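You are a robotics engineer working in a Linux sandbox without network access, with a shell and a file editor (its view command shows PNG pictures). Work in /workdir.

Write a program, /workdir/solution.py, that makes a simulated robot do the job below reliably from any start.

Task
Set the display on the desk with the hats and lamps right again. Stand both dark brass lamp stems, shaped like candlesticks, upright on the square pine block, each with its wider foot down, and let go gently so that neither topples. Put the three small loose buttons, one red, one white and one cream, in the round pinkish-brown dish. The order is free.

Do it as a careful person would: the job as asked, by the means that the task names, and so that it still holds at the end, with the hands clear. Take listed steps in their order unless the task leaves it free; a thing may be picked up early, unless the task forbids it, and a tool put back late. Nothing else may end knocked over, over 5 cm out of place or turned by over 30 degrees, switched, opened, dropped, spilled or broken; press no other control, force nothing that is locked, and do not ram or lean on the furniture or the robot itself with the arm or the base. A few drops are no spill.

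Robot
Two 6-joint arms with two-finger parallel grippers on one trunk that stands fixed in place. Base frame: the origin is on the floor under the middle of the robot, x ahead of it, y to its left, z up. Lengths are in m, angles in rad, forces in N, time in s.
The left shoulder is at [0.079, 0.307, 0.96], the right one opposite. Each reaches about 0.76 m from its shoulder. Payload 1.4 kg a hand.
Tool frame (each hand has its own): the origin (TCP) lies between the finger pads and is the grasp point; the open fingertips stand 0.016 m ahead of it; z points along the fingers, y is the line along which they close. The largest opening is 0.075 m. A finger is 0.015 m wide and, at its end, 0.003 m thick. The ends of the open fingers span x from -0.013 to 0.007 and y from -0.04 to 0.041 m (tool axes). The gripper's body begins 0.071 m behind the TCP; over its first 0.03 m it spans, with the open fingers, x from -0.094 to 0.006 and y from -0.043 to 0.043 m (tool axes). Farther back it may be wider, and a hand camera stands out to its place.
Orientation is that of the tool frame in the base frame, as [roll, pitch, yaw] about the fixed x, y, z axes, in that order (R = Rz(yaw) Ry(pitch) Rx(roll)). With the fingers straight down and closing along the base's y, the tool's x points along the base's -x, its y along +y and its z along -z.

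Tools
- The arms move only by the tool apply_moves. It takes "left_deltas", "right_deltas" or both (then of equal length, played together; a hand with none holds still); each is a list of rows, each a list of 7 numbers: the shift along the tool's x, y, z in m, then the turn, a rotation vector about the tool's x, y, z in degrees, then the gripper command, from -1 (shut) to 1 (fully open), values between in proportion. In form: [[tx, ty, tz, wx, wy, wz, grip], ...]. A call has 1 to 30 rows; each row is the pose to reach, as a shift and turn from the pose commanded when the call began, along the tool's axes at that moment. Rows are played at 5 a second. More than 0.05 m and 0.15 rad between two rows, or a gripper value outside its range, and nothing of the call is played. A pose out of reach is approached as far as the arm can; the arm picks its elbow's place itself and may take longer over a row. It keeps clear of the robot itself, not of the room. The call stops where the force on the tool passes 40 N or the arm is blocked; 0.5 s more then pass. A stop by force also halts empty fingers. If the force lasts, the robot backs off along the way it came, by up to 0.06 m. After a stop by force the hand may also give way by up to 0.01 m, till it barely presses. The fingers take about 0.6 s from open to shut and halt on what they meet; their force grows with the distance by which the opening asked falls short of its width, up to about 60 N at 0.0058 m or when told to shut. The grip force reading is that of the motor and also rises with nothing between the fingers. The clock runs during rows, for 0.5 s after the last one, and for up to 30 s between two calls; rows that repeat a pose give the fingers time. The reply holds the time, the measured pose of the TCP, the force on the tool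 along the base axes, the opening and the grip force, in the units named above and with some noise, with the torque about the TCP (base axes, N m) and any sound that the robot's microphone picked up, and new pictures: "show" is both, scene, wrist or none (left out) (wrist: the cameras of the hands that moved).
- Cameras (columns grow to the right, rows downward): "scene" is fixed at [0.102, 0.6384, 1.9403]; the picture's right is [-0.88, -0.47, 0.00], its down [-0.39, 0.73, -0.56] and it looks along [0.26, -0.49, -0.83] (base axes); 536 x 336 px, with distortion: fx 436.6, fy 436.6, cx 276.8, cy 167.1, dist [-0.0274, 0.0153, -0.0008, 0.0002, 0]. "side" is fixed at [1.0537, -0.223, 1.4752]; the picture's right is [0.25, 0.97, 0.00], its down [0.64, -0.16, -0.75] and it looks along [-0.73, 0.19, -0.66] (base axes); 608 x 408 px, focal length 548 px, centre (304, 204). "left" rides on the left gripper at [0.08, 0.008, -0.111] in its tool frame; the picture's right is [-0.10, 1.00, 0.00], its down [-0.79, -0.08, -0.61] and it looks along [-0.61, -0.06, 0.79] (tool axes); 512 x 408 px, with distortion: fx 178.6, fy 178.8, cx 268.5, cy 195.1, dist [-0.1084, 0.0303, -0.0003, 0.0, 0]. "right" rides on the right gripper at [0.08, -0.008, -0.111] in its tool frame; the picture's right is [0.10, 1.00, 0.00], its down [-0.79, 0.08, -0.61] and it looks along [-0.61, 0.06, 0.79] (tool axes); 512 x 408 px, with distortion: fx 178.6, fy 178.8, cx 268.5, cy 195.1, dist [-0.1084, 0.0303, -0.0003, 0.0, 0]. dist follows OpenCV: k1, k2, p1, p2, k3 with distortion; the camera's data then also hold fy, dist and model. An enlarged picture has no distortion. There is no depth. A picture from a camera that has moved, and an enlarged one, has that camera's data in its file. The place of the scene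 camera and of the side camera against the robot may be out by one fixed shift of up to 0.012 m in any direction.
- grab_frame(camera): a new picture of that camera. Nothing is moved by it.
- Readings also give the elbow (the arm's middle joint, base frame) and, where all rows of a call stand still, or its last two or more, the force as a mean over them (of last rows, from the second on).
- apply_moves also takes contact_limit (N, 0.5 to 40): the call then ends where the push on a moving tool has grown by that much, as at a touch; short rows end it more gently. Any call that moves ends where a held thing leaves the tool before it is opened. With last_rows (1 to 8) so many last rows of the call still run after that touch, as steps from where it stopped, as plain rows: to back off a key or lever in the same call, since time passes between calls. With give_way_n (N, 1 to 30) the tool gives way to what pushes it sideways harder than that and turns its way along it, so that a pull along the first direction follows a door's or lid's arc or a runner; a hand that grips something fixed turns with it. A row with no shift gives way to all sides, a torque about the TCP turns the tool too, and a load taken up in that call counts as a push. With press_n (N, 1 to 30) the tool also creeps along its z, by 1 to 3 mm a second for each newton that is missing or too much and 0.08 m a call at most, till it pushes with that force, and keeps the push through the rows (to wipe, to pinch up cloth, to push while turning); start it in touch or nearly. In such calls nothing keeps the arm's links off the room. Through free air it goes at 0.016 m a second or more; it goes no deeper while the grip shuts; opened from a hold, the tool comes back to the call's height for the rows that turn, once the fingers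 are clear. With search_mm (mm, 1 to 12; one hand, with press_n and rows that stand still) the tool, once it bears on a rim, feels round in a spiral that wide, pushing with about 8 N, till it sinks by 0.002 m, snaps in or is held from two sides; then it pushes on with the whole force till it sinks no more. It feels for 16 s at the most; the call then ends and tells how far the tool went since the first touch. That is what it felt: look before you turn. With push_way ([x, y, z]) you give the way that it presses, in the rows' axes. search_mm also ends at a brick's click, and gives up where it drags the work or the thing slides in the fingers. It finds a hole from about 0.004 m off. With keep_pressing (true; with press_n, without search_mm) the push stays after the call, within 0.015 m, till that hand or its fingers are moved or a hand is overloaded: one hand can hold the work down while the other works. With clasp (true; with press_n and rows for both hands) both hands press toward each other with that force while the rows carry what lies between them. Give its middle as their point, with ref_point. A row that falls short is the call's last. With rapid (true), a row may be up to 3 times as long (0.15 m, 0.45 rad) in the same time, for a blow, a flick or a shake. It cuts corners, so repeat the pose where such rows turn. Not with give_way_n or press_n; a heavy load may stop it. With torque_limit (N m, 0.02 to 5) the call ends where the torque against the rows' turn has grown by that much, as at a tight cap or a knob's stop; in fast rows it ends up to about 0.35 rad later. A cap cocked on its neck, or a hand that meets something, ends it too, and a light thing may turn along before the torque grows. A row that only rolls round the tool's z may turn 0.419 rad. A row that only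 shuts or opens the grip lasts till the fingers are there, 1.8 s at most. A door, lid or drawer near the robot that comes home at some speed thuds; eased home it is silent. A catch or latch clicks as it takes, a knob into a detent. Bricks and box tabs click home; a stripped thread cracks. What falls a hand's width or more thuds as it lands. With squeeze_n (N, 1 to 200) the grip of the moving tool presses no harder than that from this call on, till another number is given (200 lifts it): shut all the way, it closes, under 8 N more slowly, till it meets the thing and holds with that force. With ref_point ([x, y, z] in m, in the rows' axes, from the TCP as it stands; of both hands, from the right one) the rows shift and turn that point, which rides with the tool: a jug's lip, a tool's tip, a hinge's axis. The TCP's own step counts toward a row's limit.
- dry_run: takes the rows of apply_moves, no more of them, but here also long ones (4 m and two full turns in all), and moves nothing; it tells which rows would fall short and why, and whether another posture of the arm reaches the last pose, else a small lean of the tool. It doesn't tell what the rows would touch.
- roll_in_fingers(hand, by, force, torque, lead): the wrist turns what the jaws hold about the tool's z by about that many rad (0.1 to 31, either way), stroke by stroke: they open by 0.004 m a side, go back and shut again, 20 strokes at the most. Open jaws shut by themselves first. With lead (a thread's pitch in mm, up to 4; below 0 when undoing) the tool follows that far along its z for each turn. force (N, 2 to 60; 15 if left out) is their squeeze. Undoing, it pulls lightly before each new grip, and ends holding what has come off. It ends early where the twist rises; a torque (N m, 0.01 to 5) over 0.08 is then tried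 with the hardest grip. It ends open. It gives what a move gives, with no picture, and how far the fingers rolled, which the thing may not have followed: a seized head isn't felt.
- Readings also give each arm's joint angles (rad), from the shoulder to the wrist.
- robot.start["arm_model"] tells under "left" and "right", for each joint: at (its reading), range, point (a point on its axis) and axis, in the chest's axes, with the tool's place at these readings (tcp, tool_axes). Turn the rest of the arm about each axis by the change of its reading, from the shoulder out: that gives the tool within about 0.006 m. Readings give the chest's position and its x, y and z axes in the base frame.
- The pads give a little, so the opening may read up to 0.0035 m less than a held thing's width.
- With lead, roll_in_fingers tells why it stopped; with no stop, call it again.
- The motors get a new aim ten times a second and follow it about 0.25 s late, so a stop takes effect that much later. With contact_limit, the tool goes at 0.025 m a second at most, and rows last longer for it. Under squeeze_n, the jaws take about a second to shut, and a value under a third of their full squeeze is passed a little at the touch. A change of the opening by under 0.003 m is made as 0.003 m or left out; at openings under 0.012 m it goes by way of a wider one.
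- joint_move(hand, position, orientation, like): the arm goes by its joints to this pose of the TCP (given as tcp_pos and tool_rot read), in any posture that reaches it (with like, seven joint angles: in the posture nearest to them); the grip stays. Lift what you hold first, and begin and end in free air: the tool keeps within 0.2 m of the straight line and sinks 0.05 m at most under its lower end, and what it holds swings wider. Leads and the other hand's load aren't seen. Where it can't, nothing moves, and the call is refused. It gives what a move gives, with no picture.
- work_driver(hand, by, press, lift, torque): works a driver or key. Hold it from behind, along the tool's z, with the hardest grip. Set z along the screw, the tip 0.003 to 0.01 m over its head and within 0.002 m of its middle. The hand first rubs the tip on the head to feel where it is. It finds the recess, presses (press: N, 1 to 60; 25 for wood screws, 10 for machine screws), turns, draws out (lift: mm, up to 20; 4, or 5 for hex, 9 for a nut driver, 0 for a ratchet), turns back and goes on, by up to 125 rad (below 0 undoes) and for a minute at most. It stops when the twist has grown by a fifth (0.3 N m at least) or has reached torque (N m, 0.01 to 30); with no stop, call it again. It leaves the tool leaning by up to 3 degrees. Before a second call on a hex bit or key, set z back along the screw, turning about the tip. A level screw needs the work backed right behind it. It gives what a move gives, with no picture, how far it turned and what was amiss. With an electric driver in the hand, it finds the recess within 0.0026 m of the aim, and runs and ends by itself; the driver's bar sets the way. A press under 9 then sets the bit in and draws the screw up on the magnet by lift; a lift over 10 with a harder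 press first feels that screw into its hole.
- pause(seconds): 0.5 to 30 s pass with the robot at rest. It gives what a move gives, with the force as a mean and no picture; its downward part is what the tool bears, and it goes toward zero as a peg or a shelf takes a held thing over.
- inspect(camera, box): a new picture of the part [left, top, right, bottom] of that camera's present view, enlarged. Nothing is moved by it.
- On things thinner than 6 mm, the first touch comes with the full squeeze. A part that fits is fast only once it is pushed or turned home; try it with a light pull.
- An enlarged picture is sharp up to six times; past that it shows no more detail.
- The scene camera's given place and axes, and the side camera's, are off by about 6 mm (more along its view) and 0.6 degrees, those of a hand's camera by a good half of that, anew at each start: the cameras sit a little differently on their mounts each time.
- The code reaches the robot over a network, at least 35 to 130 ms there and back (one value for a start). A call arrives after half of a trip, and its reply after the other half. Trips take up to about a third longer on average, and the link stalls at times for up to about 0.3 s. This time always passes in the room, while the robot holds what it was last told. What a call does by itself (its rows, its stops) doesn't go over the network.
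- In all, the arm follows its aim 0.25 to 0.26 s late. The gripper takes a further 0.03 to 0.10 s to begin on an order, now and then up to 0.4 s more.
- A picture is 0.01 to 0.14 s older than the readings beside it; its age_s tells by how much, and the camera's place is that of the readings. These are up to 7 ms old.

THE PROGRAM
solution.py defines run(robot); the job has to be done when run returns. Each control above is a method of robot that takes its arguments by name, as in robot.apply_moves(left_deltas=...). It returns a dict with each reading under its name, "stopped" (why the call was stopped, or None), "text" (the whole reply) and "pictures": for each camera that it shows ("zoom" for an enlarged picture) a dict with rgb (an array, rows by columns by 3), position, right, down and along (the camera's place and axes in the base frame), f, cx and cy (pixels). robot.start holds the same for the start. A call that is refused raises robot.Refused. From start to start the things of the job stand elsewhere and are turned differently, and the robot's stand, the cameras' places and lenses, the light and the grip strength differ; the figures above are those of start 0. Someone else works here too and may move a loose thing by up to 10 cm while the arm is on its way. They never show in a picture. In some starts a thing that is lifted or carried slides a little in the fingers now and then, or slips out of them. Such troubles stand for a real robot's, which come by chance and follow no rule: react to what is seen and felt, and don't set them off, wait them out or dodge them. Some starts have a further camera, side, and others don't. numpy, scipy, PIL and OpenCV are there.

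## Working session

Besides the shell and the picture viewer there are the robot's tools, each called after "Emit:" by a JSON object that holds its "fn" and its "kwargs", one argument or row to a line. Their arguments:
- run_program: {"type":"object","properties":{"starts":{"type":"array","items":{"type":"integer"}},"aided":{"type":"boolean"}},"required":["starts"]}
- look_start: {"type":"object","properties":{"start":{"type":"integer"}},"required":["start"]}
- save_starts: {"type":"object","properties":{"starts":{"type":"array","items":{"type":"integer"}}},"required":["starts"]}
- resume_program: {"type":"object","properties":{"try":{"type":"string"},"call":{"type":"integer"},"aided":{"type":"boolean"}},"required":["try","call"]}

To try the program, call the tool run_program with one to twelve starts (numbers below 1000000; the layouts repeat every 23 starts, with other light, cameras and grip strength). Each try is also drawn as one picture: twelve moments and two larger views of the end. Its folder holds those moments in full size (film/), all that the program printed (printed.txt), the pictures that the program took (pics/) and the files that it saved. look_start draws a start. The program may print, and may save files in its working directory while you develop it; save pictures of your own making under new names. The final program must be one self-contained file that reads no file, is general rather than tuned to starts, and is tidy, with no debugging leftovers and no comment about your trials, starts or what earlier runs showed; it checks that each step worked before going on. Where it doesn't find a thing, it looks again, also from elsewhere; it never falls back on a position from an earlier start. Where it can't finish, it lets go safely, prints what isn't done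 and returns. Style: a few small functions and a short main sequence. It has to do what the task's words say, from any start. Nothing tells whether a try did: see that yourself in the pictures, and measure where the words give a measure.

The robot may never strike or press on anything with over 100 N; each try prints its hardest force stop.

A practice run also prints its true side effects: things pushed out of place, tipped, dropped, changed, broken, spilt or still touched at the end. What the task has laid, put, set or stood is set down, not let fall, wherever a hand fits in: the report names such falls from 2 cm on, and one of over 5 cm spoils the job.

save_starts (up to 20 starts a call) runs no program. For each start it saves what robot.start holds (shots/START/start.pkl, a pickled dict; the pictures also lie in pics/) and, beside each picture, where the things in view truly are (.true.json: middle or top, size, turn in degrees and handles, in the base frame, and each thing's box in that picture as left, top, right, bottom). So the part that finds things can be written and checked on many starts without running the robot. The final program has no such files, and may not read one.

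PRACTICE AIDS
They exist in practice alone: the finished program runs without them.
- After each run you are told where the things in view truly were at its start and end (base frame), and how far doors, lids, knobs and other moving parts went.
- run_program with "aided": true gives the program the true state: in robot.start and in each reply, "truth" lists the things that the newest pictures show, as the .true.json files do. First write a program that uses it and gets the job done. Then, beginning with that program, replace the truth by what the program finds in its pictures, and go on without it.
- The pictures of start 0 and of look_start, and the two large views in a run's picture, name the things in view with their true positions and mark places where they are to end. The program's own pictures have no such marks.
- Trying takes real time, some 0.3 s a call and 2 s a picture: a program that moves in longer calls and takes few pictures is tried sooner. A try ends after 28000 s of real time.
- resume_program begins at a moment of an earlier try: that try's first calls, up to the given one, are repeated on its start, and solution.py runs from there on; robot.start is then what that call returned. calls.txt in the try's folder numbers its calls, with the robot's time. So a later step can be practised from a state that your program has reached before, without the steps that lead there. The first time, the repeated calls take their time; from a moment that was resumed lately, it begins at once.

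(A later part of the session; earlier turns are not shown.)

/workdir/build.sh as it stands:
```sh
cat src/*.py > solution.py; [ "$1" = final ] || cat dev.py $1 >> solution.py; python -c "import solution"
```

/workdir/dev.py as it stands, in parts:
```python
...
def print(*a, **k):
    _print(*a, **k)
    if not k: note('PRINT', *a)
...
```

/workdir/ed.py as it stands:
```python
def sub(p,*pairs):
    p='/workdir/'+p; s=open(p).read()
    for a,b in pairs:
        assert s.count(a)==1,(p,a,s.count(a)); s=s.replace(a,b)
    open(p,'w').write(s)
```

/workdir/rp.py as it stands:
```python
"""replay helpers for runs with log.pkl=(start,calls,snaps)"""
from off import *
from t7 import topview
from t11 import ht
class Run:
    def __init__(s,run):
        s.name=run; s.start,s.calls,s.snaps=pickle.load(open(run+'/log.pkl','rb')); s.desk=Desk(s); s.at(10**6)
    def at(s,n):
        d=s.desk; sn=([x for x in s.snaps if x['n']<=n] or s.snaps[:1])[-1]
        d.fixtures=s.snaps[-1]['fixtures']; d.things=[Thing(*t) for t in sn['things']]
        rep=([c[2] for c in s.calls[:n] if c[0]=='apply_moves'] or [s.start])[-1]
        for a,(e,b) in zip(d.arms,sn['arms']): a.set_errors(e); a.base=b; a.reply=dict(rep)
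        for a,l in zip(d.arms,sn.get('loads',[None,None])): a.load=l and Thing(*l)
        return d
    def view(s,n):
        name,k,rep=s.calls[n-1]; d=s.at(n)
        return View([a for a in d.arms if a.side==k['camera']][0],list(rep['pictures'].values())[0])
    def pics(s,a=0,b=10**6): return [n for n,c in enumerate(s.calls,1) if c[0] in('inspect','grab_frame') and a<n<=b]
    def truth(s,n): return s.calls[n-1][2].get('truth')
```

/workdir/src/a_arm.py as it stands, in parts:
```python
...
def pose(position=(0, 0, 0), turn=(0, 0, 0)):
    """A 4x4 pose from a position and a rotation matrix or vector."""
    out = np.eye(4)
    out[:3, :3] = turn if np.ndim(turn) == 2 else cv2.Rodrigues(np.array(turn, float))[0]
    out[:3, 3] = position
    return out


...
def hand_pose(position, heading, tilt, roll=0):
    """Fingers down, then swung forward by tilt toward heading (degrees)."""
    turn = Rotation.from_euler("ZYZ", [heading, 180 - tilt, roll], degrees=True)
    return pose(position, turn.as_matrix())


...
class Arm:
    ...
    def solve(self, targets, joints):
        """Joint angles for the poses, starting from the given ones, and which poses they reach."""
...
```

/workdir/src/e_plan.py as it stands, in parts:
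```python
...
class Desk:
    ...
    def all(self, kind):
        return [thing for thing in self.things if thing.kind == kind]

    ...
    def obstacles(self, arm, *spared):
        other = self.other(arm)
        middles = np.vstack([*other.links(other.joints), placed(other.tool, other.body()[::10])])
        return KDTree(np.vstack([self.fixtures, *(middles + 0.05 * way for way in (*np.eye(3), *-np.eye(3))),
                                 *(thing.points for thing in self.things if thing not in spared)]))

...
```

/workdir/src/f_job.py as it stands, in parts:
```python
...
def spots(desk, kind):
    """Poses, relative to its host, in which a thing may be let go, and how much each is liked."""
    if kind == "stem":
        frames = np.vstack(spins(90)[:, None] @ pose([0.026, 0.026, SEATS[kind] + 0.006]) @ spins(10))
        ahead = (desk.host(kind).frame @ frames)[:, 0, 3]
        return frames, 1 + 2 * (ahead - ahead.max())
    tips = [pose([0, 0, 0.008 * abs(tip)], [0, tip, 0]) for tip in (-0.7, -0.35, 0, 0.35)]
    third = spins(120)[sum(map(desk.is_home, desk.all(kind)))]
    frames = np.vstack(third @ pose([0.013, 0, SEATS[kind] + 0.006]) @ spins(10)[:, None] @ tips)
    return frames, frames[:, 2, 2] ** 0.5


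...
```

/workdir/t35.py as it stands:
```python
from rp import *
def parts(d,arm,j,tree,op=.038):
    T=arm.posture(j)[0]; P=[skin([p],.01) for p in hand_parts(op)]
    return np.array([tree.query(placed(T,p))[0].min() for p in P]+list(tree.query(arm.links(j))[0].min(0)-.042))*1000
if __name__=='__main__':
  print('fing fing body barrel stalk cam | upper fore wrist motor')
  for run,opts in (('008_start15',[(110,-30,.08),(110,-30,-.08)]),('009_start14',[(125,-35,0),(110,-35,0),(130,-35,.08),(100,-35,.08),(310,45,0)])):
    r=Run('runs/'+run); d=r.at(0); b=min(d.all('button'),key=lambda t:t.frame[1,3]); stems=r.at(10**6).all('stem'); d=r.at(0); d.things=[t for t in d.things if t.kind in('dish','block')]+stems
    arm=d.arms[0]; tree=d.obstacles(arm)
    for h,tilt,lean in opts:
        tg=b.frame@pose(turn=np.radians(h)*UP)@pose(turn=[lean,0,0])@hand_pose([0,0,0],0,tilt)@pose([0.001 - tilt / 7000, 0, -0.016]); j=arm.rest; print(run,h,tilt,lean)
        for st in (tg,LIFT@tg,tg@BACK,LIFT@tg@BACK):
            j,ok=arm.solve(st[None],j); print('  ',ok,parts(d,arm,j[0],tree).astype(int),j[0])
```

```bash
cd /workdir && python - <<'EOF'
from t35 import *
r=Run('runs/009_start14'); stems=r.at(10**6).all('stem'); d=r.at(0); d.things=[t for t in d.things if t.kind in('dish','block')]+stems; arm=d.arms[0]; tree=d.obstacles(arm); c=d.all('dish')[0].frame[:3,3]
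for tilt in (10,20,30):
  for h in (-60,-30,0,30,60,90):
    tg=pose(c+[0,0,.012])@hand_pose([0,0,0],h,tilt)@pose([0,0,-.016]); j,ok=arm.solve(tg[None],arm.rest); print(tilt,h,ok,parts(d,arm,j[0],tree).astype(int))
EOF
```

```text
10 -60 [False] [ 2 41  5 10 27 13 87 88 17 48]
10 -30 [False] [ 9 47  1  3 40 83 88 89 11 42]
10 0 [False] [  5  14  75 101 131 142 118 121 102  71]
10 30 [False] [  7   7  69  91 139 136 121 124  94  72]
10 60 [False] [ 12   7  65  88  91  78 123 126  90  66]
10 90 [False] [ 18   3  69  90  66  46 124 128  86  62]
20 -60 [False] [  0  39   2  15  21   9 101  87  23  41]
20 -30 [False] [  1  21  26  55  80  68 103 103  69  44]
20 0 [False] [ 15   3  53  78 106 104 109 111  79  51]
20 30 [False] [ 12  12  55  77 109 110 104 106  78  55]
20 60 [False] [  6  15  50  75  93  81 100 101  84  54]
20 90 [False] [ 4  8 54 79 62 52 91 92 86 52]
30 -60 [False] [  2  27  13  40  12   2 115  72  53  31]
30 -30 [False] [ 18   1  45  57  62  45 123  94  67  19]
30 0 [ True] [ 12  16  47  75  94  87 141 111  72  43]
30 30 [ True] [ 15  16  58  81 100 100 142 134  88  72]
30 60 [ True] [ 16  16  52  80  91  81 130 117  95  72]
30 90 [False] [ 8 18 58 81 64 57 84 84 92 57]
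```

```bash
cd /workdir && python - <<'EOF'
from ed import sub
sub('src/f_job.py',('0.008 * abs(tip)], [0, tip, 0]) for tip in (-0.7, -0.35, 0, 0.35)]','0.007 * abs(tip)], [0, tip, 0]) for tip in (-1.3, -1, -0.7, -0.35, 0, 0.35)]'))
EOF
sh build.sh; OMP_NUM_THREADS=1 python t34.py runs/009_start14
```

```text
runs/009_start14
   stem l (-40, 50) [0.98] [23 z1.01 r46] put (-13, 50) 0.97 [14 z0.93 r36]
   stem l (-65, 50) [0.98] [14 z0.97 r30] put (-23, 50) 0.81 [17 z0.93 r31]
   button r (0, 30) [0.93] [20 z1.01 r39][22 z0.99 r33] put (30, 30) 0.74 [14 z0.83 r15]
   button r (140, -20) [0.89] [28 z0.87 r30] put (50, 37) 0.59 [35 z0.89 r12]
   button r (115, -40) [0.15] [66 z0.86 r13] put (50, 34) 0.39 [116 z0.86 r6]
```

Emit:
{"fn": "run_program", "kwargs": {
  "starts": [6,8,14,18,19,16,1,12],
  "aided": true
}}

```text
start 6: the program ran to its end; ended at 974 s after 454 calls; force stops 0; side effects: none; picture: runs/010_start6/film.png
truly, at the start (base frame, m): tarnished brass stem middle [0.528, 0.087, 0.832], turned 45.0 degrees; pine lamp plinth middle [0.456, -0.004, 0.777], turned -135.0 degrees; tarnished brass stem middle [0.422, -0.204, 0.832], turned 133.0 degrees; red button middle [0.537, -0.355, 0.762], turned 105.0 degrees; pin dish middle [0.49, -0.132, 0.772], turned -135.0 degrees; white button middle [0.541, -0.231, 0.762], turned -124.0 degrees; cream button middle [0.436, -0.274, 0.762], turned -114.0 degrees; needle book middle [0.368, -0.127, 0.767], turned -125.0 degrees; candle bulb middle [0.653, -0.074, 1.107], turned -135.0 degrees; tapered stone lamp middle [0.653, -0.074, 0.912], turned -135.0 degrees; black felt cloche middle [0.679, -0.297, 0.835], turned -135.0 degrees; sketch pad middle [0.346, -0.643, 0.959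], turned -127.0 degrees
truly, at the end (base frame, m): tarnished brass stem middle [0.499, -0.009, 0.867], turned 36.0 degrees; pine lamp plinth middle [0.456, -0.003, 0.777], turned -135.0 degrees; tarnished brass stem middle [0.425, -0.008, 0.867], turned -159.0 degrees; red button middle [0.501, -0.13, 0.766], turned -8.0 degrees; pin dish middle [0.488, -0.132, 0.772], turned -136.0 degrees; white button middle [0.484, -0.142, 0.769], turned -3.0 degrees; cream button middle [0.478, -0.121, 0.766], turned -105.0 degrees; needle book middle [0.368, -0.127, 0.767], turned -125.0 degrees; candle bulb middle [0.653, -0.074, 1.107], turned -135.0 degrees; tapered stone lamp middle [0.653, -0.074, 0.912], turned -135.0 degrees; black felt cloche middle [0.679, -0.297, 0.835], turned -135.0 degrees; sketch pad middle [0.346, -0.643, 0.959], turned -127.0 degrees
truly, parts that move: desk drawer three slides from 0 (shut) to 287 (open) mm: 0 at the start, 0 to 0 on the way, 0 at the end
Looking again: the fingers do not come to stand beside the button
Looking again: the fingers do not come to stand beside the button
Looking again: the right hand is held up
Looking again: the right hand is held up

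start 8: the program ran to its end; ended at 1204 s after 550 calls; force stops 0; side effects: none; picture: runs/010_start8/film.png
truly, at the start (base frame, m): tarnished brass stem middle [0.528, 0.077, 0.832], turned -69.0 degrees; pine lamp plinth middle [0.421, 0.032, 0.777], turned -135.0 degrees; tarnished brass stem middle [0.403, -0.184, 0.832], turned 102.0 degrees; red button middle [0.495, -0.209, 0.762], turned 36.0 degrees; pin dish middle [0.455, -0.097, 0.772], turned -135.0 degrees; white button middle [0.548, -0.349, 0.762], turned 95.0 degrees; cream button middle [0.441, -0.231, 0.762], turned 22.0 degrees; sketch pad middle [0.311, -0.608, 0.959], turned -127.0 degrees; needle book middle [0.332, -0.092, 0.767], turned -125.0 degrees; black felt cloche middle [0.643, -0.262, 0.835], turned -135.0 degrees; yellow cloth roll middle [0.668, -0.477, 1.125], turned -135.0 degrees; candle bulb middle [0.618, -0.038, 1.107], turned -135.0 degrees; tapered stone lamp middle [0.618, -0.038, 0.912], turned -135.0 degrees; bare shade frame middle [0.705, 0.238, 1.061], turned -135.0 degrees
truly, at the end (base frame, m): tarnished brass stem middle [0.466, 0.024, 0.867], turned -71.0 degrees; pine lamp plinth middle [0.421, 0.032, 0.777], turned -135.0 degrees; tarnished brass stem middle [0.385, 0.034, 0.867], turned 180.0 degrees; red button middle [0.466, -0.096, 0.766], turned 67.0 degrees; pin dish middle [0.453, -0.097, 0.772], turned -134.0 degrees; white button middle [0.446, -0.107, 0.766], turned -151.0 degrees; cream button middle [0.446, -0.085, 0.766], turned 12.0 degrees; sketch pad middle [0.311, -0.608, 0.959], turned -127.0 degrees; needle book middle [0.332, -0.092, 0.767], turned -125.0 degrees; black felt cloche middle [0.643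, -0.262, 0.835], turned -135.0 degrees; yellow cloth roll middle [0.668, -0.477, 1.125], turned -135.0 degrees; candle bulb middle [0.618, -0.038, 1.107], turned -135.0 degrees; tapered stone lamp middle [0.618, -0.038, 0.912], turned -135.0 degrees; bare shade frame middle [0.705, 0.238, 1.061], turned -135.0 degrees
truly, parts that move: desk drawer three slides from 0 (shut) to 287 (open) mm: 0 at the start, 0 to 0 on the way, 0 at the end
Looking again: the button is not seen where it was
Looking again: the right hand is held up
Looking again: the right hand is held up
Looking again: the right hand is held up
Looking again: the fingers do not come to stand beside the button
Looking again: the block is not seen where it was
Looking again: the right hand is held up

start 14: the program ran to its end; ended at 1563 s after 681 calls; force stops 0; side effects: none; picture: runs/010_start14/film.png
truly, at the start (base frame, m): tarnished brass stem middle [0.654, 0.172, 0.832], turned 6.0 degrees; pine lamp plinth middle [0.527, 0.138, 0.777], turned -135.0 degrees; tarnished brass stem middle [0.513, -0.124, 0.832], turned 59.0 degrees; red button middle [0.61, -0.11, 0.762], turned -114.0 degrees; pin dish middle [0.561, 0.009, 0.772], turned -135.0 degrees; white button middle [0.557, -0.151, 0.762], turned 40.0 degrees; cream button middle [0.6, -0.229, 0.762], turned -100.0 degrees; needle book middle [0.438, 0.014, 0.767], turned -125.0 degrees; sketch pad middle [0.417, -0.502, 0.959], turned -127.0 degrees
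truly, at the end (base frame, m): tarnished brass stem middle [0.565, 0.138, 0.867], turned 33.0 degrees; pine lamp plinth middle [0.527, 0.138, 0.777], turned -135.0 degrees; tarnished brass stem middle [0.488, 0.142, 0.867], turned 101.0 degrees; red button middle [0.571, 0.004, 0.766], turned -120.0 degrees; pin dish middle [0.559, 0.007, 0.772], turned -136.0 degrees; white button middle [0.557, 0.02, 0.766], turned -44.0 degrees; cream button middle [0.554, -0.002, 0.77], turned -166.0 degrees; needle book middle [0.438, 0.014, 0.767], turned -125.0 degrees; sketch pad middle [0.417, -0.502, 0.959], turned -127.0 degrees
truly, parts that move: desk drawer three slides from 0 (shut) to 287 (open) mm: 0 at the start, 0 to 0 on the way, 0 at the end
Looking again: the right hand is held up
Looking again: the right hand is held up
Looking again: the fingers do not come to stand beside the button
Looking again: the right hand is held up
Looking again: no clear way
Looking again: no clear way
Looking again: the right hand is held up
Looking again: there is no room to take the button
Looking again: the right hand is held up
Looking again: the right hand is held up
Looking again: the right hand is held up

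start 18: the program ran to its end; ended at 780 s after 373 calls; force stops 0; side effects: none; picture: runs/010_start18/film.png
truly, at the start (base frame, m): tarnished brass stem middle [0.609, 0.096, 0.832], turned -164.0 degrees; pine lamp plinth middle [0.456, -0.003, 0.777], turned -135.0 degrees; tarnished brass stem middle [0.46, -0.243, 0.832], turned -107.0 degrees; red button middle [0.516, -0.216, 0.762], turned -145.0 degrees; pin dish middle [0.49, -0.132, 0.772], turned -135.0 degrees; white button middle [0.503, -0.285, 0.762], turned -137.0 degrees; cream button middle [0.511, -0.353, 0.762], turned 18.0 degrees; needle book middle [0.368, -0.127, 0.767], turned -125.0 degrees; sketch pad middle [0.347, -0.643, 0.959], turned -127.0 degrees; black felt cloche middle [0.679, -0.297, 0.835], turned -135.0 degrees; candle bulb middle [0.653, -0.073, 1.107], turned -135.0 degrees
truly, at the end (base frame, m): tarnished brass stem middle [0.493, -0.004, 0.867], turned -179.0 degrees; pine lamp plinth middle [0.456, -0.003, 0.777], turned -135.0 degrees; tarnished brass stem middle [0.426, -0.009, 0.867], turned -72.0 degrees; red button middle [0.501, -0.135, 0.766], turned -46.0 degrees; pin dish middle [0.484, -0.136, 0.772], turned -133.0 degrees; white button middle [0.477, -0.125, 0.766], turned -50.0 degrees; cream button middle [0.479, -0.148, 0.766], turned -114.0 degrees; needle book middle [0.368, -0.127, 0.767], turned -125.0 degrees; sketch pad middle [0.347, -0.643, 0.959], turned -127.0 degrees; black felt cloche middle [0.679, -0.297, 0.835], turned -135.0 degrees; candle bulb middle [0.653, -0.073, 1.107], turned -135.0 degrees
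truly, parts that move: desk drawer three slides from 0 (shut) to 287 (open) mm: 0 at the start, 0 to 0 on the way, 0 at the end
Looking again: the left hand is held up
Looking again: the block is not seen where it was
Looking again: the right hand is held up
Looking again: the right hand is held up
Looking again: the right hand is held up

start 19: the program ran to its end; ended at 1167 s after 568 calls; force stops 1, the hardest at 40 N; side effects: none; picture: runs/010_start19/film.png
truly, at the start (base frame, m): tarnished brass stem middle [0.679, 0.211, 0.832], turned -154.0 degrees; pine lamp plinth middle [0.527, 0.067, 0.777], turned -135.0 degrees; tarnished brass stem middle [0.489, -0.132, 0.832], turned -131.0 degrees; red button middle [0.642, -0.095, 0.762], turned 65.0 degrees; pin dish middle [0.561, -0.061, 0.772], turned -135.0 degrees; white button middle [0.545, -0.163, 0.762], turned -34.0 degrees; cream button middle [0.568, -0.262, 0.762], turned 33.0 degrees; needle book middle [0.438, -0.056, 0.767], turned -125.0 degrees; sketch pad middle [0.417, -0.573, 0.959], turned -127.0 degrees
truly, at the end (base frame, m): tarnished brass stem middle [0.494, 0.063, 0.867], turned -144.0 degrees; pine lamp plinth middle [0.526, 0.068, 0.777], turned -136.0 degrees; tarnished brass stem middle [0.564, 0.068, 0.867], turned -117.0 degrees; red button middle [0.545, -0.077, 0.769], turned 53.0 degrees; pin dish middle [0.549, -0.064, 0.772], turned -139.0 degrees; white button middle [0.54, -0.057, 0.766], turned 19.0 degrees; cream button middle [0.565, -0.06, 0.766], turned -45.0 degrees; needle book middle [0.438, -0.056, 0.767], turned -125.0 degrees; sketch pad middle [0.417, -0.573, 0.959], turned -127.0 degrees; candle bulb middle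 [0.724, -0.003, 1.107], turned -135.0 degrees
truly, parts that move: desk drawer three slides from 0 (shut) to 287 (open) mm: 0 at the start, 0 to 0 on the way, 0 at the end; desk drawer two slides from 0 (shut) to 287 (open) mm: 0 at the start, 0 to 0 on the way, 0 at the end
Looking again: the right hand is held up
Looking again: the button is not seen where it was
Looking again: the right hand is held up
Looking again: the button is not seen where it was
Looking again: the right hand is held up
Looking again: the right hand is held up
Looking again: stopped in row 13 (right hand): the force on the tool passed its limit at 40 N (the readings are from after the stop); the commanded pose is now the measured one

start 16: the program ran to its end; ended at 1166 s after 528 calls; force stops 0; side effects: dull stem2 tipped; tarnished brass stem was let fall 4 cm into its place; picture: runs/010_start16/film.png
truly, at the start (base frame, m): tarnished brass stem middle [0.629, 0.098, 0.832], turned -146.0 degrees; pine lamp plinth middle [0.456, -0.004, 0.777], turned -135.0 degrees; tarnished brass stem middle [0.429, -0.204, 0.832], turned -35.0 degrees; red button middle [0.513, -0.281, 0.762], turned 63.0 degrees; pin dish middle [0.49, -0.132, 0.772], turned -135.0 degrees; white button middle [0.514, -0.347, 0.762], turned 169.0 degrees; cream button middle [0.46, -0.265, 0.762], turned -35.0 degrees; needle book middle [0.368, -0.127, 0.767], turned -125.0 degrees; black felt cloche middle [0.679, -0.297, 0.835], turned -135.0 degrees; sketch pad middle [0.346, -0.643, 0.959], turned -127.0 degrees; candle bulb middle [0.653, -0.074, 1.107], turned -135.0 degrees; tapered stone lamp middle [0.653, -0.074, 0.912], turned -135.0 degrees
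truly, at the end (base frame, m): tarnished brass stem middle [0.492, -0.006, 0.867], turned -160.0 degrees; pine lamp plinth middle [0.456, -0.003, 0.777], turned -135.0 degrees; tarnished brass stem middle [0.438, -0.134, 0.798], turned -32.0 degrees; red button middle [0.513, -0.281, 0.762], turned 63.0 degrees; pin dish middle [0.488, -0.133, 0.778], turned -135.0 degrees; white button middle [0.5, -0.354, 0.762], turned -163.0 degrees; cream button middle [0.621, -0.266, 0.768], turned -47.0 degrees; needle book middle [0.362, -0.125, 0.767], turned -128.0 degrees; sketch pad middle [0.346, -0.643, 0.959], turned -127.0 degrees; black felt cloche middle [0.697, -0.302, 0.835], turned -135.0 degrees; candle bulb middle [0.653, -0.074, 1.107], turned -135.0 degrees; tapered stone lamp middle [0.653, -0.074, 0.912], turned -135.0 degrees
truly, parts that move: desk drawer three slides from 0 (shut) to 287 (open) mm: 0 at the start, 0 to 0 on the way, 0 at the end
Looking again: stopped in row 6 (left hand): the held thing left the tool; the commanded pose is now the measured one
Looking again: there is no room to take the stem
Looking again: there is no room to take the stem
Looking again: the right hand is held up
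Looking again: there is no room to take the stem
Looking again: there is no room to take the stem
Looking again: there is no room to take the stem
Looking again: the right hand is held up
Looking again: there is no room to take the stem
Looking again: there is no room to take the stem
Looking again: there is no room to take the stem
Looking again: the right hand is held up
Not done: only 1 of 2 stems are in place at the block and 1 of 3 buttons are in place at the dish

start 1: the program ran to its end; ended at 1500 s after 659 calls; force stops 0; side effects: none; picture: runs/010_start1/film.png
truly, at the start (base frame, m): tarnished brass stem middle [0.487, 0.121, 0.832], turned 134.0 degrees; pine lamp plinth middle [0.421, 0.032, 0.777], turned -135.0 degrees; tarnished brass stem middle [0.383, -0.181, 0.832], turned 127.0 degrees; red button middle [0.564, -0.161, 0.762], turned 81.0 degrees; pin dish middle [0.455, -0.097, 0.772], turned -135.0 degrees; white button middle [0.508, -0.199, 0.762], turned -26.0 degrees; cream button middle [0.486, -0.322, 0.762], turned -74.0 degrees; needle book middle [0.332, -0.092, 0.767], turned -125.0 degrees; sketch pad middle [0.311, -0.608, 0.959], turned -127.0 degrees; black felt cloche middle [0.643, -0.262, 0.835], turned -135.0 degrees; candle bulb middle [0.618, -0.038, 1.107], turned -135.0 degrees; tapered stone lamp middle [0.618, -0.038, 0.912], turned -135.0 degrees; bare shade frame middle [0.705, 0.238, 1.061], turned -135.0 degrees
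truly, at the end (base frame, m): tarnished brass stem middle [0.466, 0.024, 0.867], turned 120.0 degrees; pine lamp plinth middle [0.421, 0.032, 0.777], turned -135.0 degrees; tarnished brass stem middle [0.391, 0.027, 0.867], turned -168.0 degrees; red button middle [0.557, -0.166, 0.762], turned 85.0 degrees; pin dish middle [0.455, -0.097, 0.772], turned -135.0 degrees; white button middle [0.471, -0.096, 0.766], turned -113.0 degrees; cream button middle [0.473, -0.326, 0.762], turned -70.0 degrees; needle book middle [0.332, -0.092, 0.767], turned -125.0 degrees; sketch pad middle [0.311, -0.608, 0.959], turned -127.0 degrees; black felt cloche middle [0.643, -0.262, 0.835], turned -135.0 degrees; candle bulb middle [0.618, -0.038, 1.107], turned -135.0 degrees; tapered stone lamp middle [0.618, -0.038, 0.912], turned -135.0 degrees
truly, parts that move: desk drawer three slides from 0 (shut) to 287 (open) mm: 0 at the start, 0 to 0 on the way, 0 at the end
Looking again: the right hand is held up
Looking again: there is no room to take the button
Looking again: the button is not seen where it was
Looking again: the right hand is held up
Looking again: the button is not seen where it was
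Looking again: the right hand is held up
Looking again: the button is not seen where it was
Looking again: the right hand is held up
Looking again: the button is not seen where it was
Looking again: the right hand is held up
Looking again: the button is not seen where it was
Looking again: the right hand is held up
Not done: only 1 of 3 buttons are in place at the dish

start 12: the program ran to its end; ended at 935 s after 464 calls; force stops 0; side effects: none; picture: runs/010_start12/film.png
truly, at the start (base frame, m): tarnished brass stem middle [0.581, 0.146, 0.832], turned -80.0 degrees; pine lamp plinth middle [0.421, 0.032, 0.777], turned -135.0 degrees; tarnished brass stem middle [0.395, -0.173, 0.832], turned 4.0 degrees; red button middle [0.427, -0.249, 0.762], turned -126.0 degrees; pin dish middle [0.455, -0.097, 0.772], turned -135.0 degrees; white button middle [0.456, -0.285, 0.762], turned 180.0 degrees; cream button middle [0.54, -0.167, 0.762], turned 166.0 degrees; needle book middle [0.332, -0.092, 0.767], turned -125.0 degrees; black felt cloche middle [0.643, -0.262, 0.835], turned -135.0 degrees; candle bulb middle [0.618, -0.038, 1.107], turned -135.0 degrees; tapered stone lamp middle [0.618, -0.038, 0.912], turned -135.0 degrees; sketch pad middle [0.311, -0.608, 0.959], turned -127.0 degrees; yellow cloth roll middle [0.668, -0.477, 1.125], turned -135.0 degrees; bare shade frame middle [0.705, 0.238, 1.061], turned -135.0 degrees
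truly, at the end (base frame, m): tarnished brass stem middle [0.464, 0.028, 0.867], turned -99.0 degrees; pine lamp plinth middle [0.421, 0.032, 0.777], turned -135.0 degrees; tarnished brass stem middle [0.392, 0.026, 0.867], turned 77.0 degrees; red button middle [0.452, -0.084, 0.766], turned -107.0 degrees; pin dish middle [0.454, -0.097, 0.772], turned -135.0 degrees; white button middle [0.444, -0.104, 0.766], turned -87.0 degrees; cream button middle [0.472, -0.096, 0.766], turned 131.0 degrees; needle book middle [0.332, -0.092, 0.767], turned -125.0 degrees; black felt cloche middle [0.643, -0.262, 0.835], turned -135.0 degrees; candle bulb middle [0.618, -0.038, 1.107], turned -135.0 degrees; tapered stone lamp middle [0.618, -0.038, 0.912], turned -135.0 degrees; sketch pad middle [0.311, -0.608, 0.959], turned -127.0 degrees; yellow cloth roll middle [0.668, -0.477, 1.125], turned -135.0 degrees
truly, parts that move: desk drawer three slides from 0 (shut) to 287 (open) mm: 0 at the start, 0 to 0 on the way, 0 at the end
Looking again: the right hand is held up
Looking again: the fingers do not come to stand beside the button
Looking again: the button is not in the fingers
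Looking again: the right hand is held up
Looking again: the right hand is held up
```

```bash
cd /workdir; ls; wc -l src/*.py; cat build.sh; cat ctx.sh; ls runs
```

```text
an1.py
an2.py
ba.pkl
ba.py
build.sh
cache
ctx.sh
dev.py
devlib.py
dishtrack.py
ed.py
lay.py
log.txt
manh.py
mont.py
o1.txt
o2.txt
off.py
ov.py
pics
pics.py
probe.py
research.pkl
rp.py
runs
shots
solution.py
src
src_v1
start0
t1.py
t10.py
t11.py
t12.py
t13.py
t14.py
t15.py
t16.py
t17.py
t18.py
t19.py
t2.py
t20.py
t21.py
t22.py
t23.py
t24.py
t25.py
t26.py
t27.py
t28.py
t29.py
t3.py
t30.py
t31.py
t32.py
t33.py
t34.py
t35.py
t4.py
t5.py
t6.py
t7.py
t8.py
t9.py
truepose.py
  271 src/a_arm.py
   39 src/b_cal.py
  176 src/c_see.py
   37 src/d_map.py
  174 src/e_plan.py
  229 src/f_job.py
  926 total
cat src/*.py > solution.py; [ "$1" = final ] || cat dev.py $1 >> solution.py; python -c "import solution"
# usage: ctx.sh run [before] : the lines before each setback
grep -v "reach miss" $1/log.txt | grep -B${2:-3} "PRINT" | grep -v "^--" | sed 's/up1.00 //g; s/; the commanded pose.*//; s/  */ /g' | cut -c1-290 | awk '!(/no room/ && s[$0]++>0)' | head -${3:-40}
003_start3
004_start3
004_start4
004_start5
005_start3
006_start0
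006_start1
006_start11
006_start14
006_start15
006_start21
006_start4
006_start7
007_start3
008_start0
008_start11
008_start14
008_start15
009_start10
009_start11
009_start14
009_start18
009_start2
009_start6
009_start8
009_start9
010_start1
010_start12
010_start14
010_start16
010_start18
010_start19
010_start6
010_start8
```

```bash
cd /workdir; cat src/a_arm.py src/b_cal.py
```

```text
"""Stand both lamp stems on the pine block and put the three buttons in the dish."""
import contextlib
import functools
import itertools
from dataclasses import dataclass

import cv2
import numpy as np
from scipy import ndimage
from scipy.optimize import least_squares
from scipy.signal import fftconvolve
from scipy.spatial import ConvexHull, KDTree
from scipy.spatial.transform import Rotation

DESK = 0.76
UP = np.array([0.0, 0.0, 1.0])
OPEN = 0.075
ELBOW = 3
# Likely sizes of an arm's errors: joint offsets, joint sags, base shift and turn, camera shift and turn.
ERROR_SIZES = np.repeat([0.05, 0.02, 0.007, 0.01, 0.003, 0.005], [7, 7, 3, 3, 3, 3])


# ---------------------------------------------------------------- geometry

def pose(position=(0, 0, 0), turn=(0, 0, 0)):
    """A 4x4 pose from a position and a rotation matrix or vector."""
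    out = np.eye(4)
    out[:3, :3] = turn if np.ndim(turn) == 2 else cv2.Rodrigues(np.array(turn, float))[0]
    out[:3, 3] = position
    return out


def placed(frames, points):
    """Points as carried by a pose, or by each of many poses."""
    return np.insert(points, 3, 1, axis=-1) @ frames[..., :3, :].swapaxes(-1, -2)


def unit(vectors):
    return vectors / (np.linalg.norm(vectors, axis=-1, keepdims=True) + 1e-12)


def gap(start, end):
    """The shift and the rotation vector from one pose to another, in base axes."""
    turn = Rotation.from_matrix(end[..., :3, :3] @ start[..., :3, :3].swapaxes(-1, -2))
    return end[..., :3, 3] - start[..., :3, 3], turn.as_rotvec()


def distance(start, end):
    return np.linalg.norm(end[..., :3, 3] - start[..., :3, 3], axis=-1)


def spins(step):
    """Turns about the vertical, all the way round in steps of so many degrees."""
    return np.array([pose(turn=angle * UP) for angle in np.radians(np.arange(0, 360, step))])


def hand_pose(position, heading, tilt, roll=0):
    """Fingers down, then swung forward by tilt toward heading (degrees)."""
    turn = Rotation.from_euler("ZYZ", [heading, 180 - tilt, roll], degrees=True)
    return pose(position, turn.as_matrix())


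def offset(tool, up=0, back=0):
    """A hand's pose, raised and drawn back along its fingers."""
    return pose(up * UP) @ tool @ pose([0, 0, -back])


def hand_parts(opening):
    """Corners of the hand's convex parts in the tool frame: fingers, body, barrel, stalk, camera."""
    def box(*spans):
        return np.array(list(itertools.product(*spans)))
    finger = np.vstack([box((-0.01, 0.007), (0, 0.004), [0.016]),
                        box((-0.09, 0.007), (0, 0.026), (-0.058, -0.075))]) + [0, opening / 2, 0]
    return [finger, finger * [1, -1, 1], box((-0.094, 0.007), (-0.045, 0.045), (-0.071, -0.095)),
            box((-0.076, -0.014), (-0.03, 0.03), (-0.09, -0.17)),
            box((-0.014, 0.08), (-0.012, 0.012), (-0.118, -0.132)),
            placed(pose([0.08, 0, -0.111], [0, -0.66, 0]), box((-0.012, 0.012), (-0.019, 0.019), (-0.024, 0)))]


def skin(pieces, step=0.004):
    """Points spread over the corners, edges and faces of convex pieces."""
    weights = sorted(((a, b, 24 - a - b) for a in range(25) for b in range(25 - a)), key=np.count_nonzero)
    faces = np.vstack([piece[ConvexHull(piece).simplices] for piece in pieces])
    points = np.einsum("wc,fcx->wfx", weights, faces).reshape(-1, 3) / 24
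    return points[np.unique(np.round(points / step), axis=0, return_index=True)[1]]


@functools.cache
def hand_skin(opening):
    return skin(hand_parts(opening), 0.012)


# ---------------------------------------------------------------- arms and cameras

class Setback(Exception):
    """A step did not go as planned."""


class Arm:
    """One arm. Its joint angles are as read; its poses are true ones, by the calibration."""

    def __init__(self, robot, side):
        self.robot, self.side, self.reply = robot, side, robot.start
        model = robot.start["arm_model"][side]
        chest = pose(robot.start["chest position"], np.transpose(robot.start["chest axes"]))
        self.axes = unit(np.array(model["axis"]) @ chest[:3, :3].T)
        self.pivots = placed(chest, model["point"])
        self.twists = np.zeros((7, 4, 4))
        self.twists[:, :3, :3] = np.cross(np.eye(3), self.axes[:, None])
        self.twists[:, :3, 3] = np.cross(self.pivots, self.axes)
        self.rest = np.array(model["at"])
        self.home = chest @ pose(model["tcp"], Rotation.from_matrix(model["tool_axes"]).inv().as_matrix())
        self.limits = np.transpose(model["range"]) + np.outer([0.06, -0.06], self.axes.any(axis=1))
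        self.set_errors(np.zeros(len(ERROR_SIZES)))
        self.opening = OPEN
        self.load = None  # the thing in the fingers; its frame is then relative to the tool

    def set_errors(self, errors):
        self.errors = errors
        self.offsets, self.sags = errors[:7], errors[7:14]
        self.base, self.mount = (pose(*part) for part in errors[14:].reshape(2, 2, 3))

    @property
    def joints(self):
        return np.array(self.reply[f"{self.side}_joint angles"])

    @property
    def width(self):
        return self.reply[f"{self.side}_grip_width"]

    @property
    def tool(self):
        return self.posture(self.joints)[0]

    def chain(self, joints, base=np.eye(4)):
        """The tool's pose and each joint's axis and pivot, for a faultless arm."""
        angles = (joints - self.rest)[..., None, None]
        steps = np.eye(4) + np.sin(angles) * self.twists + (1 - np.cos(angles)) * (self.twists @ self.twists)
        links = np.stack([*itertools.accumulate(steps.swapaxes(0, -3), np.matmul, initial=base)][1:], axis=-3)
        axes, pivots = ((links[..., :3, :3] * own[:, None]).sum(axis=-1) for own in (self.axes, self.pivots))
        return links[..., -1, :, :] @ self.home, axes, pivots + links[..., :3, 3]

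    def posture(self, joints):
        """The same for this arm, with its offsets and its sag under the hand's weight."""
        tool, axes, pivots = self.chain(joints)
        levers = np.cross(axes, placed(tool, [[-0.044, 0, -0.12]]) - pivots)[..., 2]
        return self.chain(joints + self.offsets - self.sags * levers, self.base)

    def links(self, joints):
        """Points along the middle of the upper arm, the forearm, the wrist and the wrist's motor."""
        _, axes, pivots = self.posture(joints)
        pivots[..., 5, :] -= 0.027 * axes[..., 5, :]
        return np.linspace(pivots[..., [1, 3, 4, 4], :], pivots[..., [3, 4, 6, 5], :], 9)

    def body(self, opening=None):
        """Points on the hand and its load, in the tool frame."""
        hand = hand_skin(round(opening or self.width, 3))
        return np.vstack([hand, self.load.points]) if self.load else hand

    def solve(self, targets, joints):
        """Joint angles for the poses, starting from the given ones, and which poses they reach."""
        for _ in range(25):
            tool, axes, pivots = self.posture(joints)
            miss = np.hstack(gap(tool, targets))
            rates = np.concatenate([np.cross(axes, tool[..., None, :3, 3] - pivots), axes], axis=-1)
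            step = rates @ np.linalg.solve(rates.swapaxes(-1, -2) @ rates + 1e-3 * np.eye(6), miss[..., None])
            joints = np.clip(joints + step[..., 0].clip(-0.4, 0.4), *self.limits)
        return joints, np.abs(miss).max(axis=-1) < 5e-4

    def play(self, rows, openings=(), **options):
        openings = np.append(openings, [self.opening] * (len(rows) - len(openings)))
        options[f"{self.side}_deltas"] = np.column_stack([rows, (2 * openings / OPEN - 1).clip(-1, 1)]).tolist()
        try:
            self.reply = self.robot.apply_moves(**options)
        except self.robot.Refused as refusal:
            raise Setback(refusal) from refusal
        if self.reply["stopped"]:
            raise Setback(self.reply["stopped"])

    def follow(self, path, **options):
        """Move through a list of joint angles, five a second."""
        for part in np.array_split(path, 1 + len(path) // 29):
            aims = np.linalg.inv(self.chain(self.joints)[0]) @ self.chain(np.vstack([part, part[-1]]))[0]
            shifts, turns = gap(np.eye(4), aims)
            self.play(np.hstack([shifts, np.degrees(turns)]), **options)
            if distance(self.tool, self.posture(part[-1])[0]) > 0.04:
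                raise Setback(f"the {self.side} hand falls short")

    def path(self, stops, pace=0.02):
        """Joint angles from here through the stops, so close that the hand moves by pace at most."""
        path = [self.joints]
        for stop in stops:
            tools = self.chain(np.linspace(path[-1], stop, 7))[0]
            shift, turn = np.linalg.norm(gap(tools[:-1], tools[1:]), axis=2).max(axis=1)
            bend = abs(np.log(stop[ELBOW] / path[-1][ELBOW]))  # counts most where the arm is stretched
            path += list(np.linspace(path[-1], stop, 2 + int(max(6 * shift, 1.5 * turn, 0.5 * bend) / pace))[1:])
        return np.array(path[1:])

    def reach(self, target, tolerance=0.002):
        """Ease up to a pose nearby, making up for what the soft joints fall short by."""
        goal, misses = self.solve(target[None], self.joints)[0][0], [np.inf, np.inf]
        while tolerance < (miss := distance(self.tool, self.posture(goal)[0])) < 0.8 * misses[-2]:
            misses.append(miss)
            share = 0.7 if miss > 0.012 else 1
            self.follow(self.path([self.joints + share * (goal - self.joints)], pace=0.012))
        if miss > tolerance + 0.006:
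            raise Setback(f"the {self.side} hand is held up")

    def grip(self, opening, rows=1, **options):
        """Open or shut the fingers, over so many rows."""
        steps, self.opening = np.linspace(self.width, opening, rows + 1)[1:], opening
        self.play(np.zeros((rows + 2, 6)), steps, **options)

    def look(self, points=None):
        """A picture from the hand: the whole view, or enlarged to these points in the room."""
        if points is None:
            return View(self, self.robot.grab_frame(camera=self.side)["pictures"][self.side])
        whole = View(self, self.robot.start["pictures"][self.side])
        spots = whole.pixels(placed(self.correction(self.joints) @ self.home @ np.linalg.inv(self.tool), points))
        size = np.array(whole.rgb.shape[1::-1])
        half = size * np.clip(0.8 * (np.ptp(spots, axis=0) / size).max(), 0.1, 0.35)
        middle = np.clip((spots.min(axis=0) + spots.max(axis=0)) / 2, half, size - half)
        box = [int(edge) for edge in (*(middle - half), *(middle + half))]
        return View(self, self.robot.inspect(camera=self.side, box=box)["pictures"]["zoom"])

    def correction(self, joints):
        """What turns a pose read at these joint angles into the true one."""
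        return self.posture(joints)[0] @ np.linalg.inv(self.chain(joints)[0])


class View:
    """A hand camera's picture, with the lens and the posture it was taken in."""

    def __init__(self, arm, picture):
        self.arm, self.joints, self.rgb = arm, arm.joints, picture["rgb"]
        self.given = pose(picture["position"], np.transpose([picture[k] for k in ("right", "down", "along")]))
        self.lens = np.array([[picture["f"], 0, picture["cx"] - 0.5],
                              [0, picture.get("fy", picture["f"]), picture["cy"] - 0.5], [0, 0, 1]])
        self.distortion = np.array(picture.get("dist", np.zeros(5)), float)
        self.locate()
        self.free = np.ones(self.rgb.shape[:2], np.uint8)
        for part in hand_parts(arm.width)[:4]:
            self.hide(placed(arm.tool, part))

    def locate(self):
        self.camera = self.arm.correction(self.joints) @ self.given @ self.arm.mount

    def hide(self, points):
        """Leave out the part of the picture that a thing with these points covers."""
        hull = cv2.convexHull(self.pixels(points).astype(np.int32))
        cv2.fillConvexPoly(self.free, hull, 0)
        cv2.polylines(self.free, [hull], True, 0, thickness=int(self.lens[0, 0] / 25))

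    def pixels(self, points):
        local = placed(np.linalg.inv(self.camera), points)
        flat = local[..., :2] / np.maximum(local[..., 2:], np.linalg.norm(local[..., :2], axis=-1, keepdims=True) / 3)
        square = (flat ** 2).sum(axis=-1, keepdims=True)
        k1, k2, p1, p2, _ = self.distortion
        flat = flat * (1 + k1 * square + k2 * square ** 2 + 2 * flat @ [[p2], [p1]]) + square * [p2, p1]
        return flat * np.diag(self.lens)[:2] + self.lens[:2, 2]

    def rays(self, pixels):
        flat = cv2.undistortPointsIter(np.reshape(pixels, (-1, 1, 2)).astype(float), self.lens,
                                       self.distortion, None, None, (cv2.TERM_CRITERIA_COUNT, 40, 0))
        return unit(np.insert(flat[:, 0], 2, 1, axis=1))

    def colours(self, points):
        """The colours seen at a 2-D array of points, and where these are in plain view."""
        spots = self.pixels(points).astype(np.float32)
        return (cv2.remap(self.rgb.astype(np.float32), spots, None, cv2.INTER_LINEAR, None, cv2.BORDER_REPLICATE),
                cv2.remap(self.free, spots, None, cv2.INTER_NEAREST) > 0)


def landmarks(view):
    grey = np.sqrt(cv2.cvtColor(view.rgb, cv2.COLOR_RGB2GRAY) * 255.0).astype(np.uint8)
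    finder = cv2.SIFT_create(contrastThreshold=0.02, enable_precise_upscale=True)
    spots, looks = finder.detectAndCompute(grey, view.free)
    return view.rays([spot.pt for spot in spots]), np.sqrt(looks / looks.sum(axis=1, keepdims=True))


def calibrate(arms, views):
    """Fit the joints' and camera mounts' errors so that rays to the same landmark meet."""
    marks, pairs = [landmarks(view) for view in views], []
    for i, j in itertools.combinations(range(len(views)), 2):
        found = [(i, j, marks[i][0][best.queryIdx], marks[j][0][best.trainIdx])
                 for best, second in cv2.BFMatcher().knnMatch(marks[i][1], marks[j][1], k=2)
                 if best.distance < 0.7 * second.distance]
        if len(found) >= 10 and np.linalg.norm(gap(views[i].camera, views[j].camera)[0]) > 0.03:
            pairs += found
    first, second, first_ray, second_ray = (np.array(column) for column in zip(*pairs))
    spread = np.tile(ERROR_SIZES, len(arms))

    def misses(errors, tolerance):
        for arm, own in zip(arms, np.split(errors * spread, len(arms))):
            arm.set_errors(own)
        for view in views:
            view.locate()
        cameras = np.array([view.camera for view in views])
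        one = np.einsum("nij,nj->ni", cameras[first, :3, :3], first_ray)
        other = np.einsum("nij,nj->ni", cameras[second, :3, :3], second_ray)
        base = unit(cameras[second, :3, 3] - cameras[first, :3, 3])
        normals = np.cross(base, [one, other])
        miss = (normals[0] * other).sum(axis=1) / np.sqrt((normals ** 2).sum(axis=(0, 2))) / tolerance
        return np.concatenate([np.sign(miss) * np.sqrt(np.log1p(miss ** 2)), errors])

    errors = np.zeros(len(spread))
    for tolerance in (0.03, 0.008, 0.003):
        fit = least_squares(misses, errors, args=(tolerance,), max_nfev=12, ftol=1e-5)
        errors = fit.x
    return np.mean(np.abs(misses(errors, 0.003)) < 1), len(first)
```

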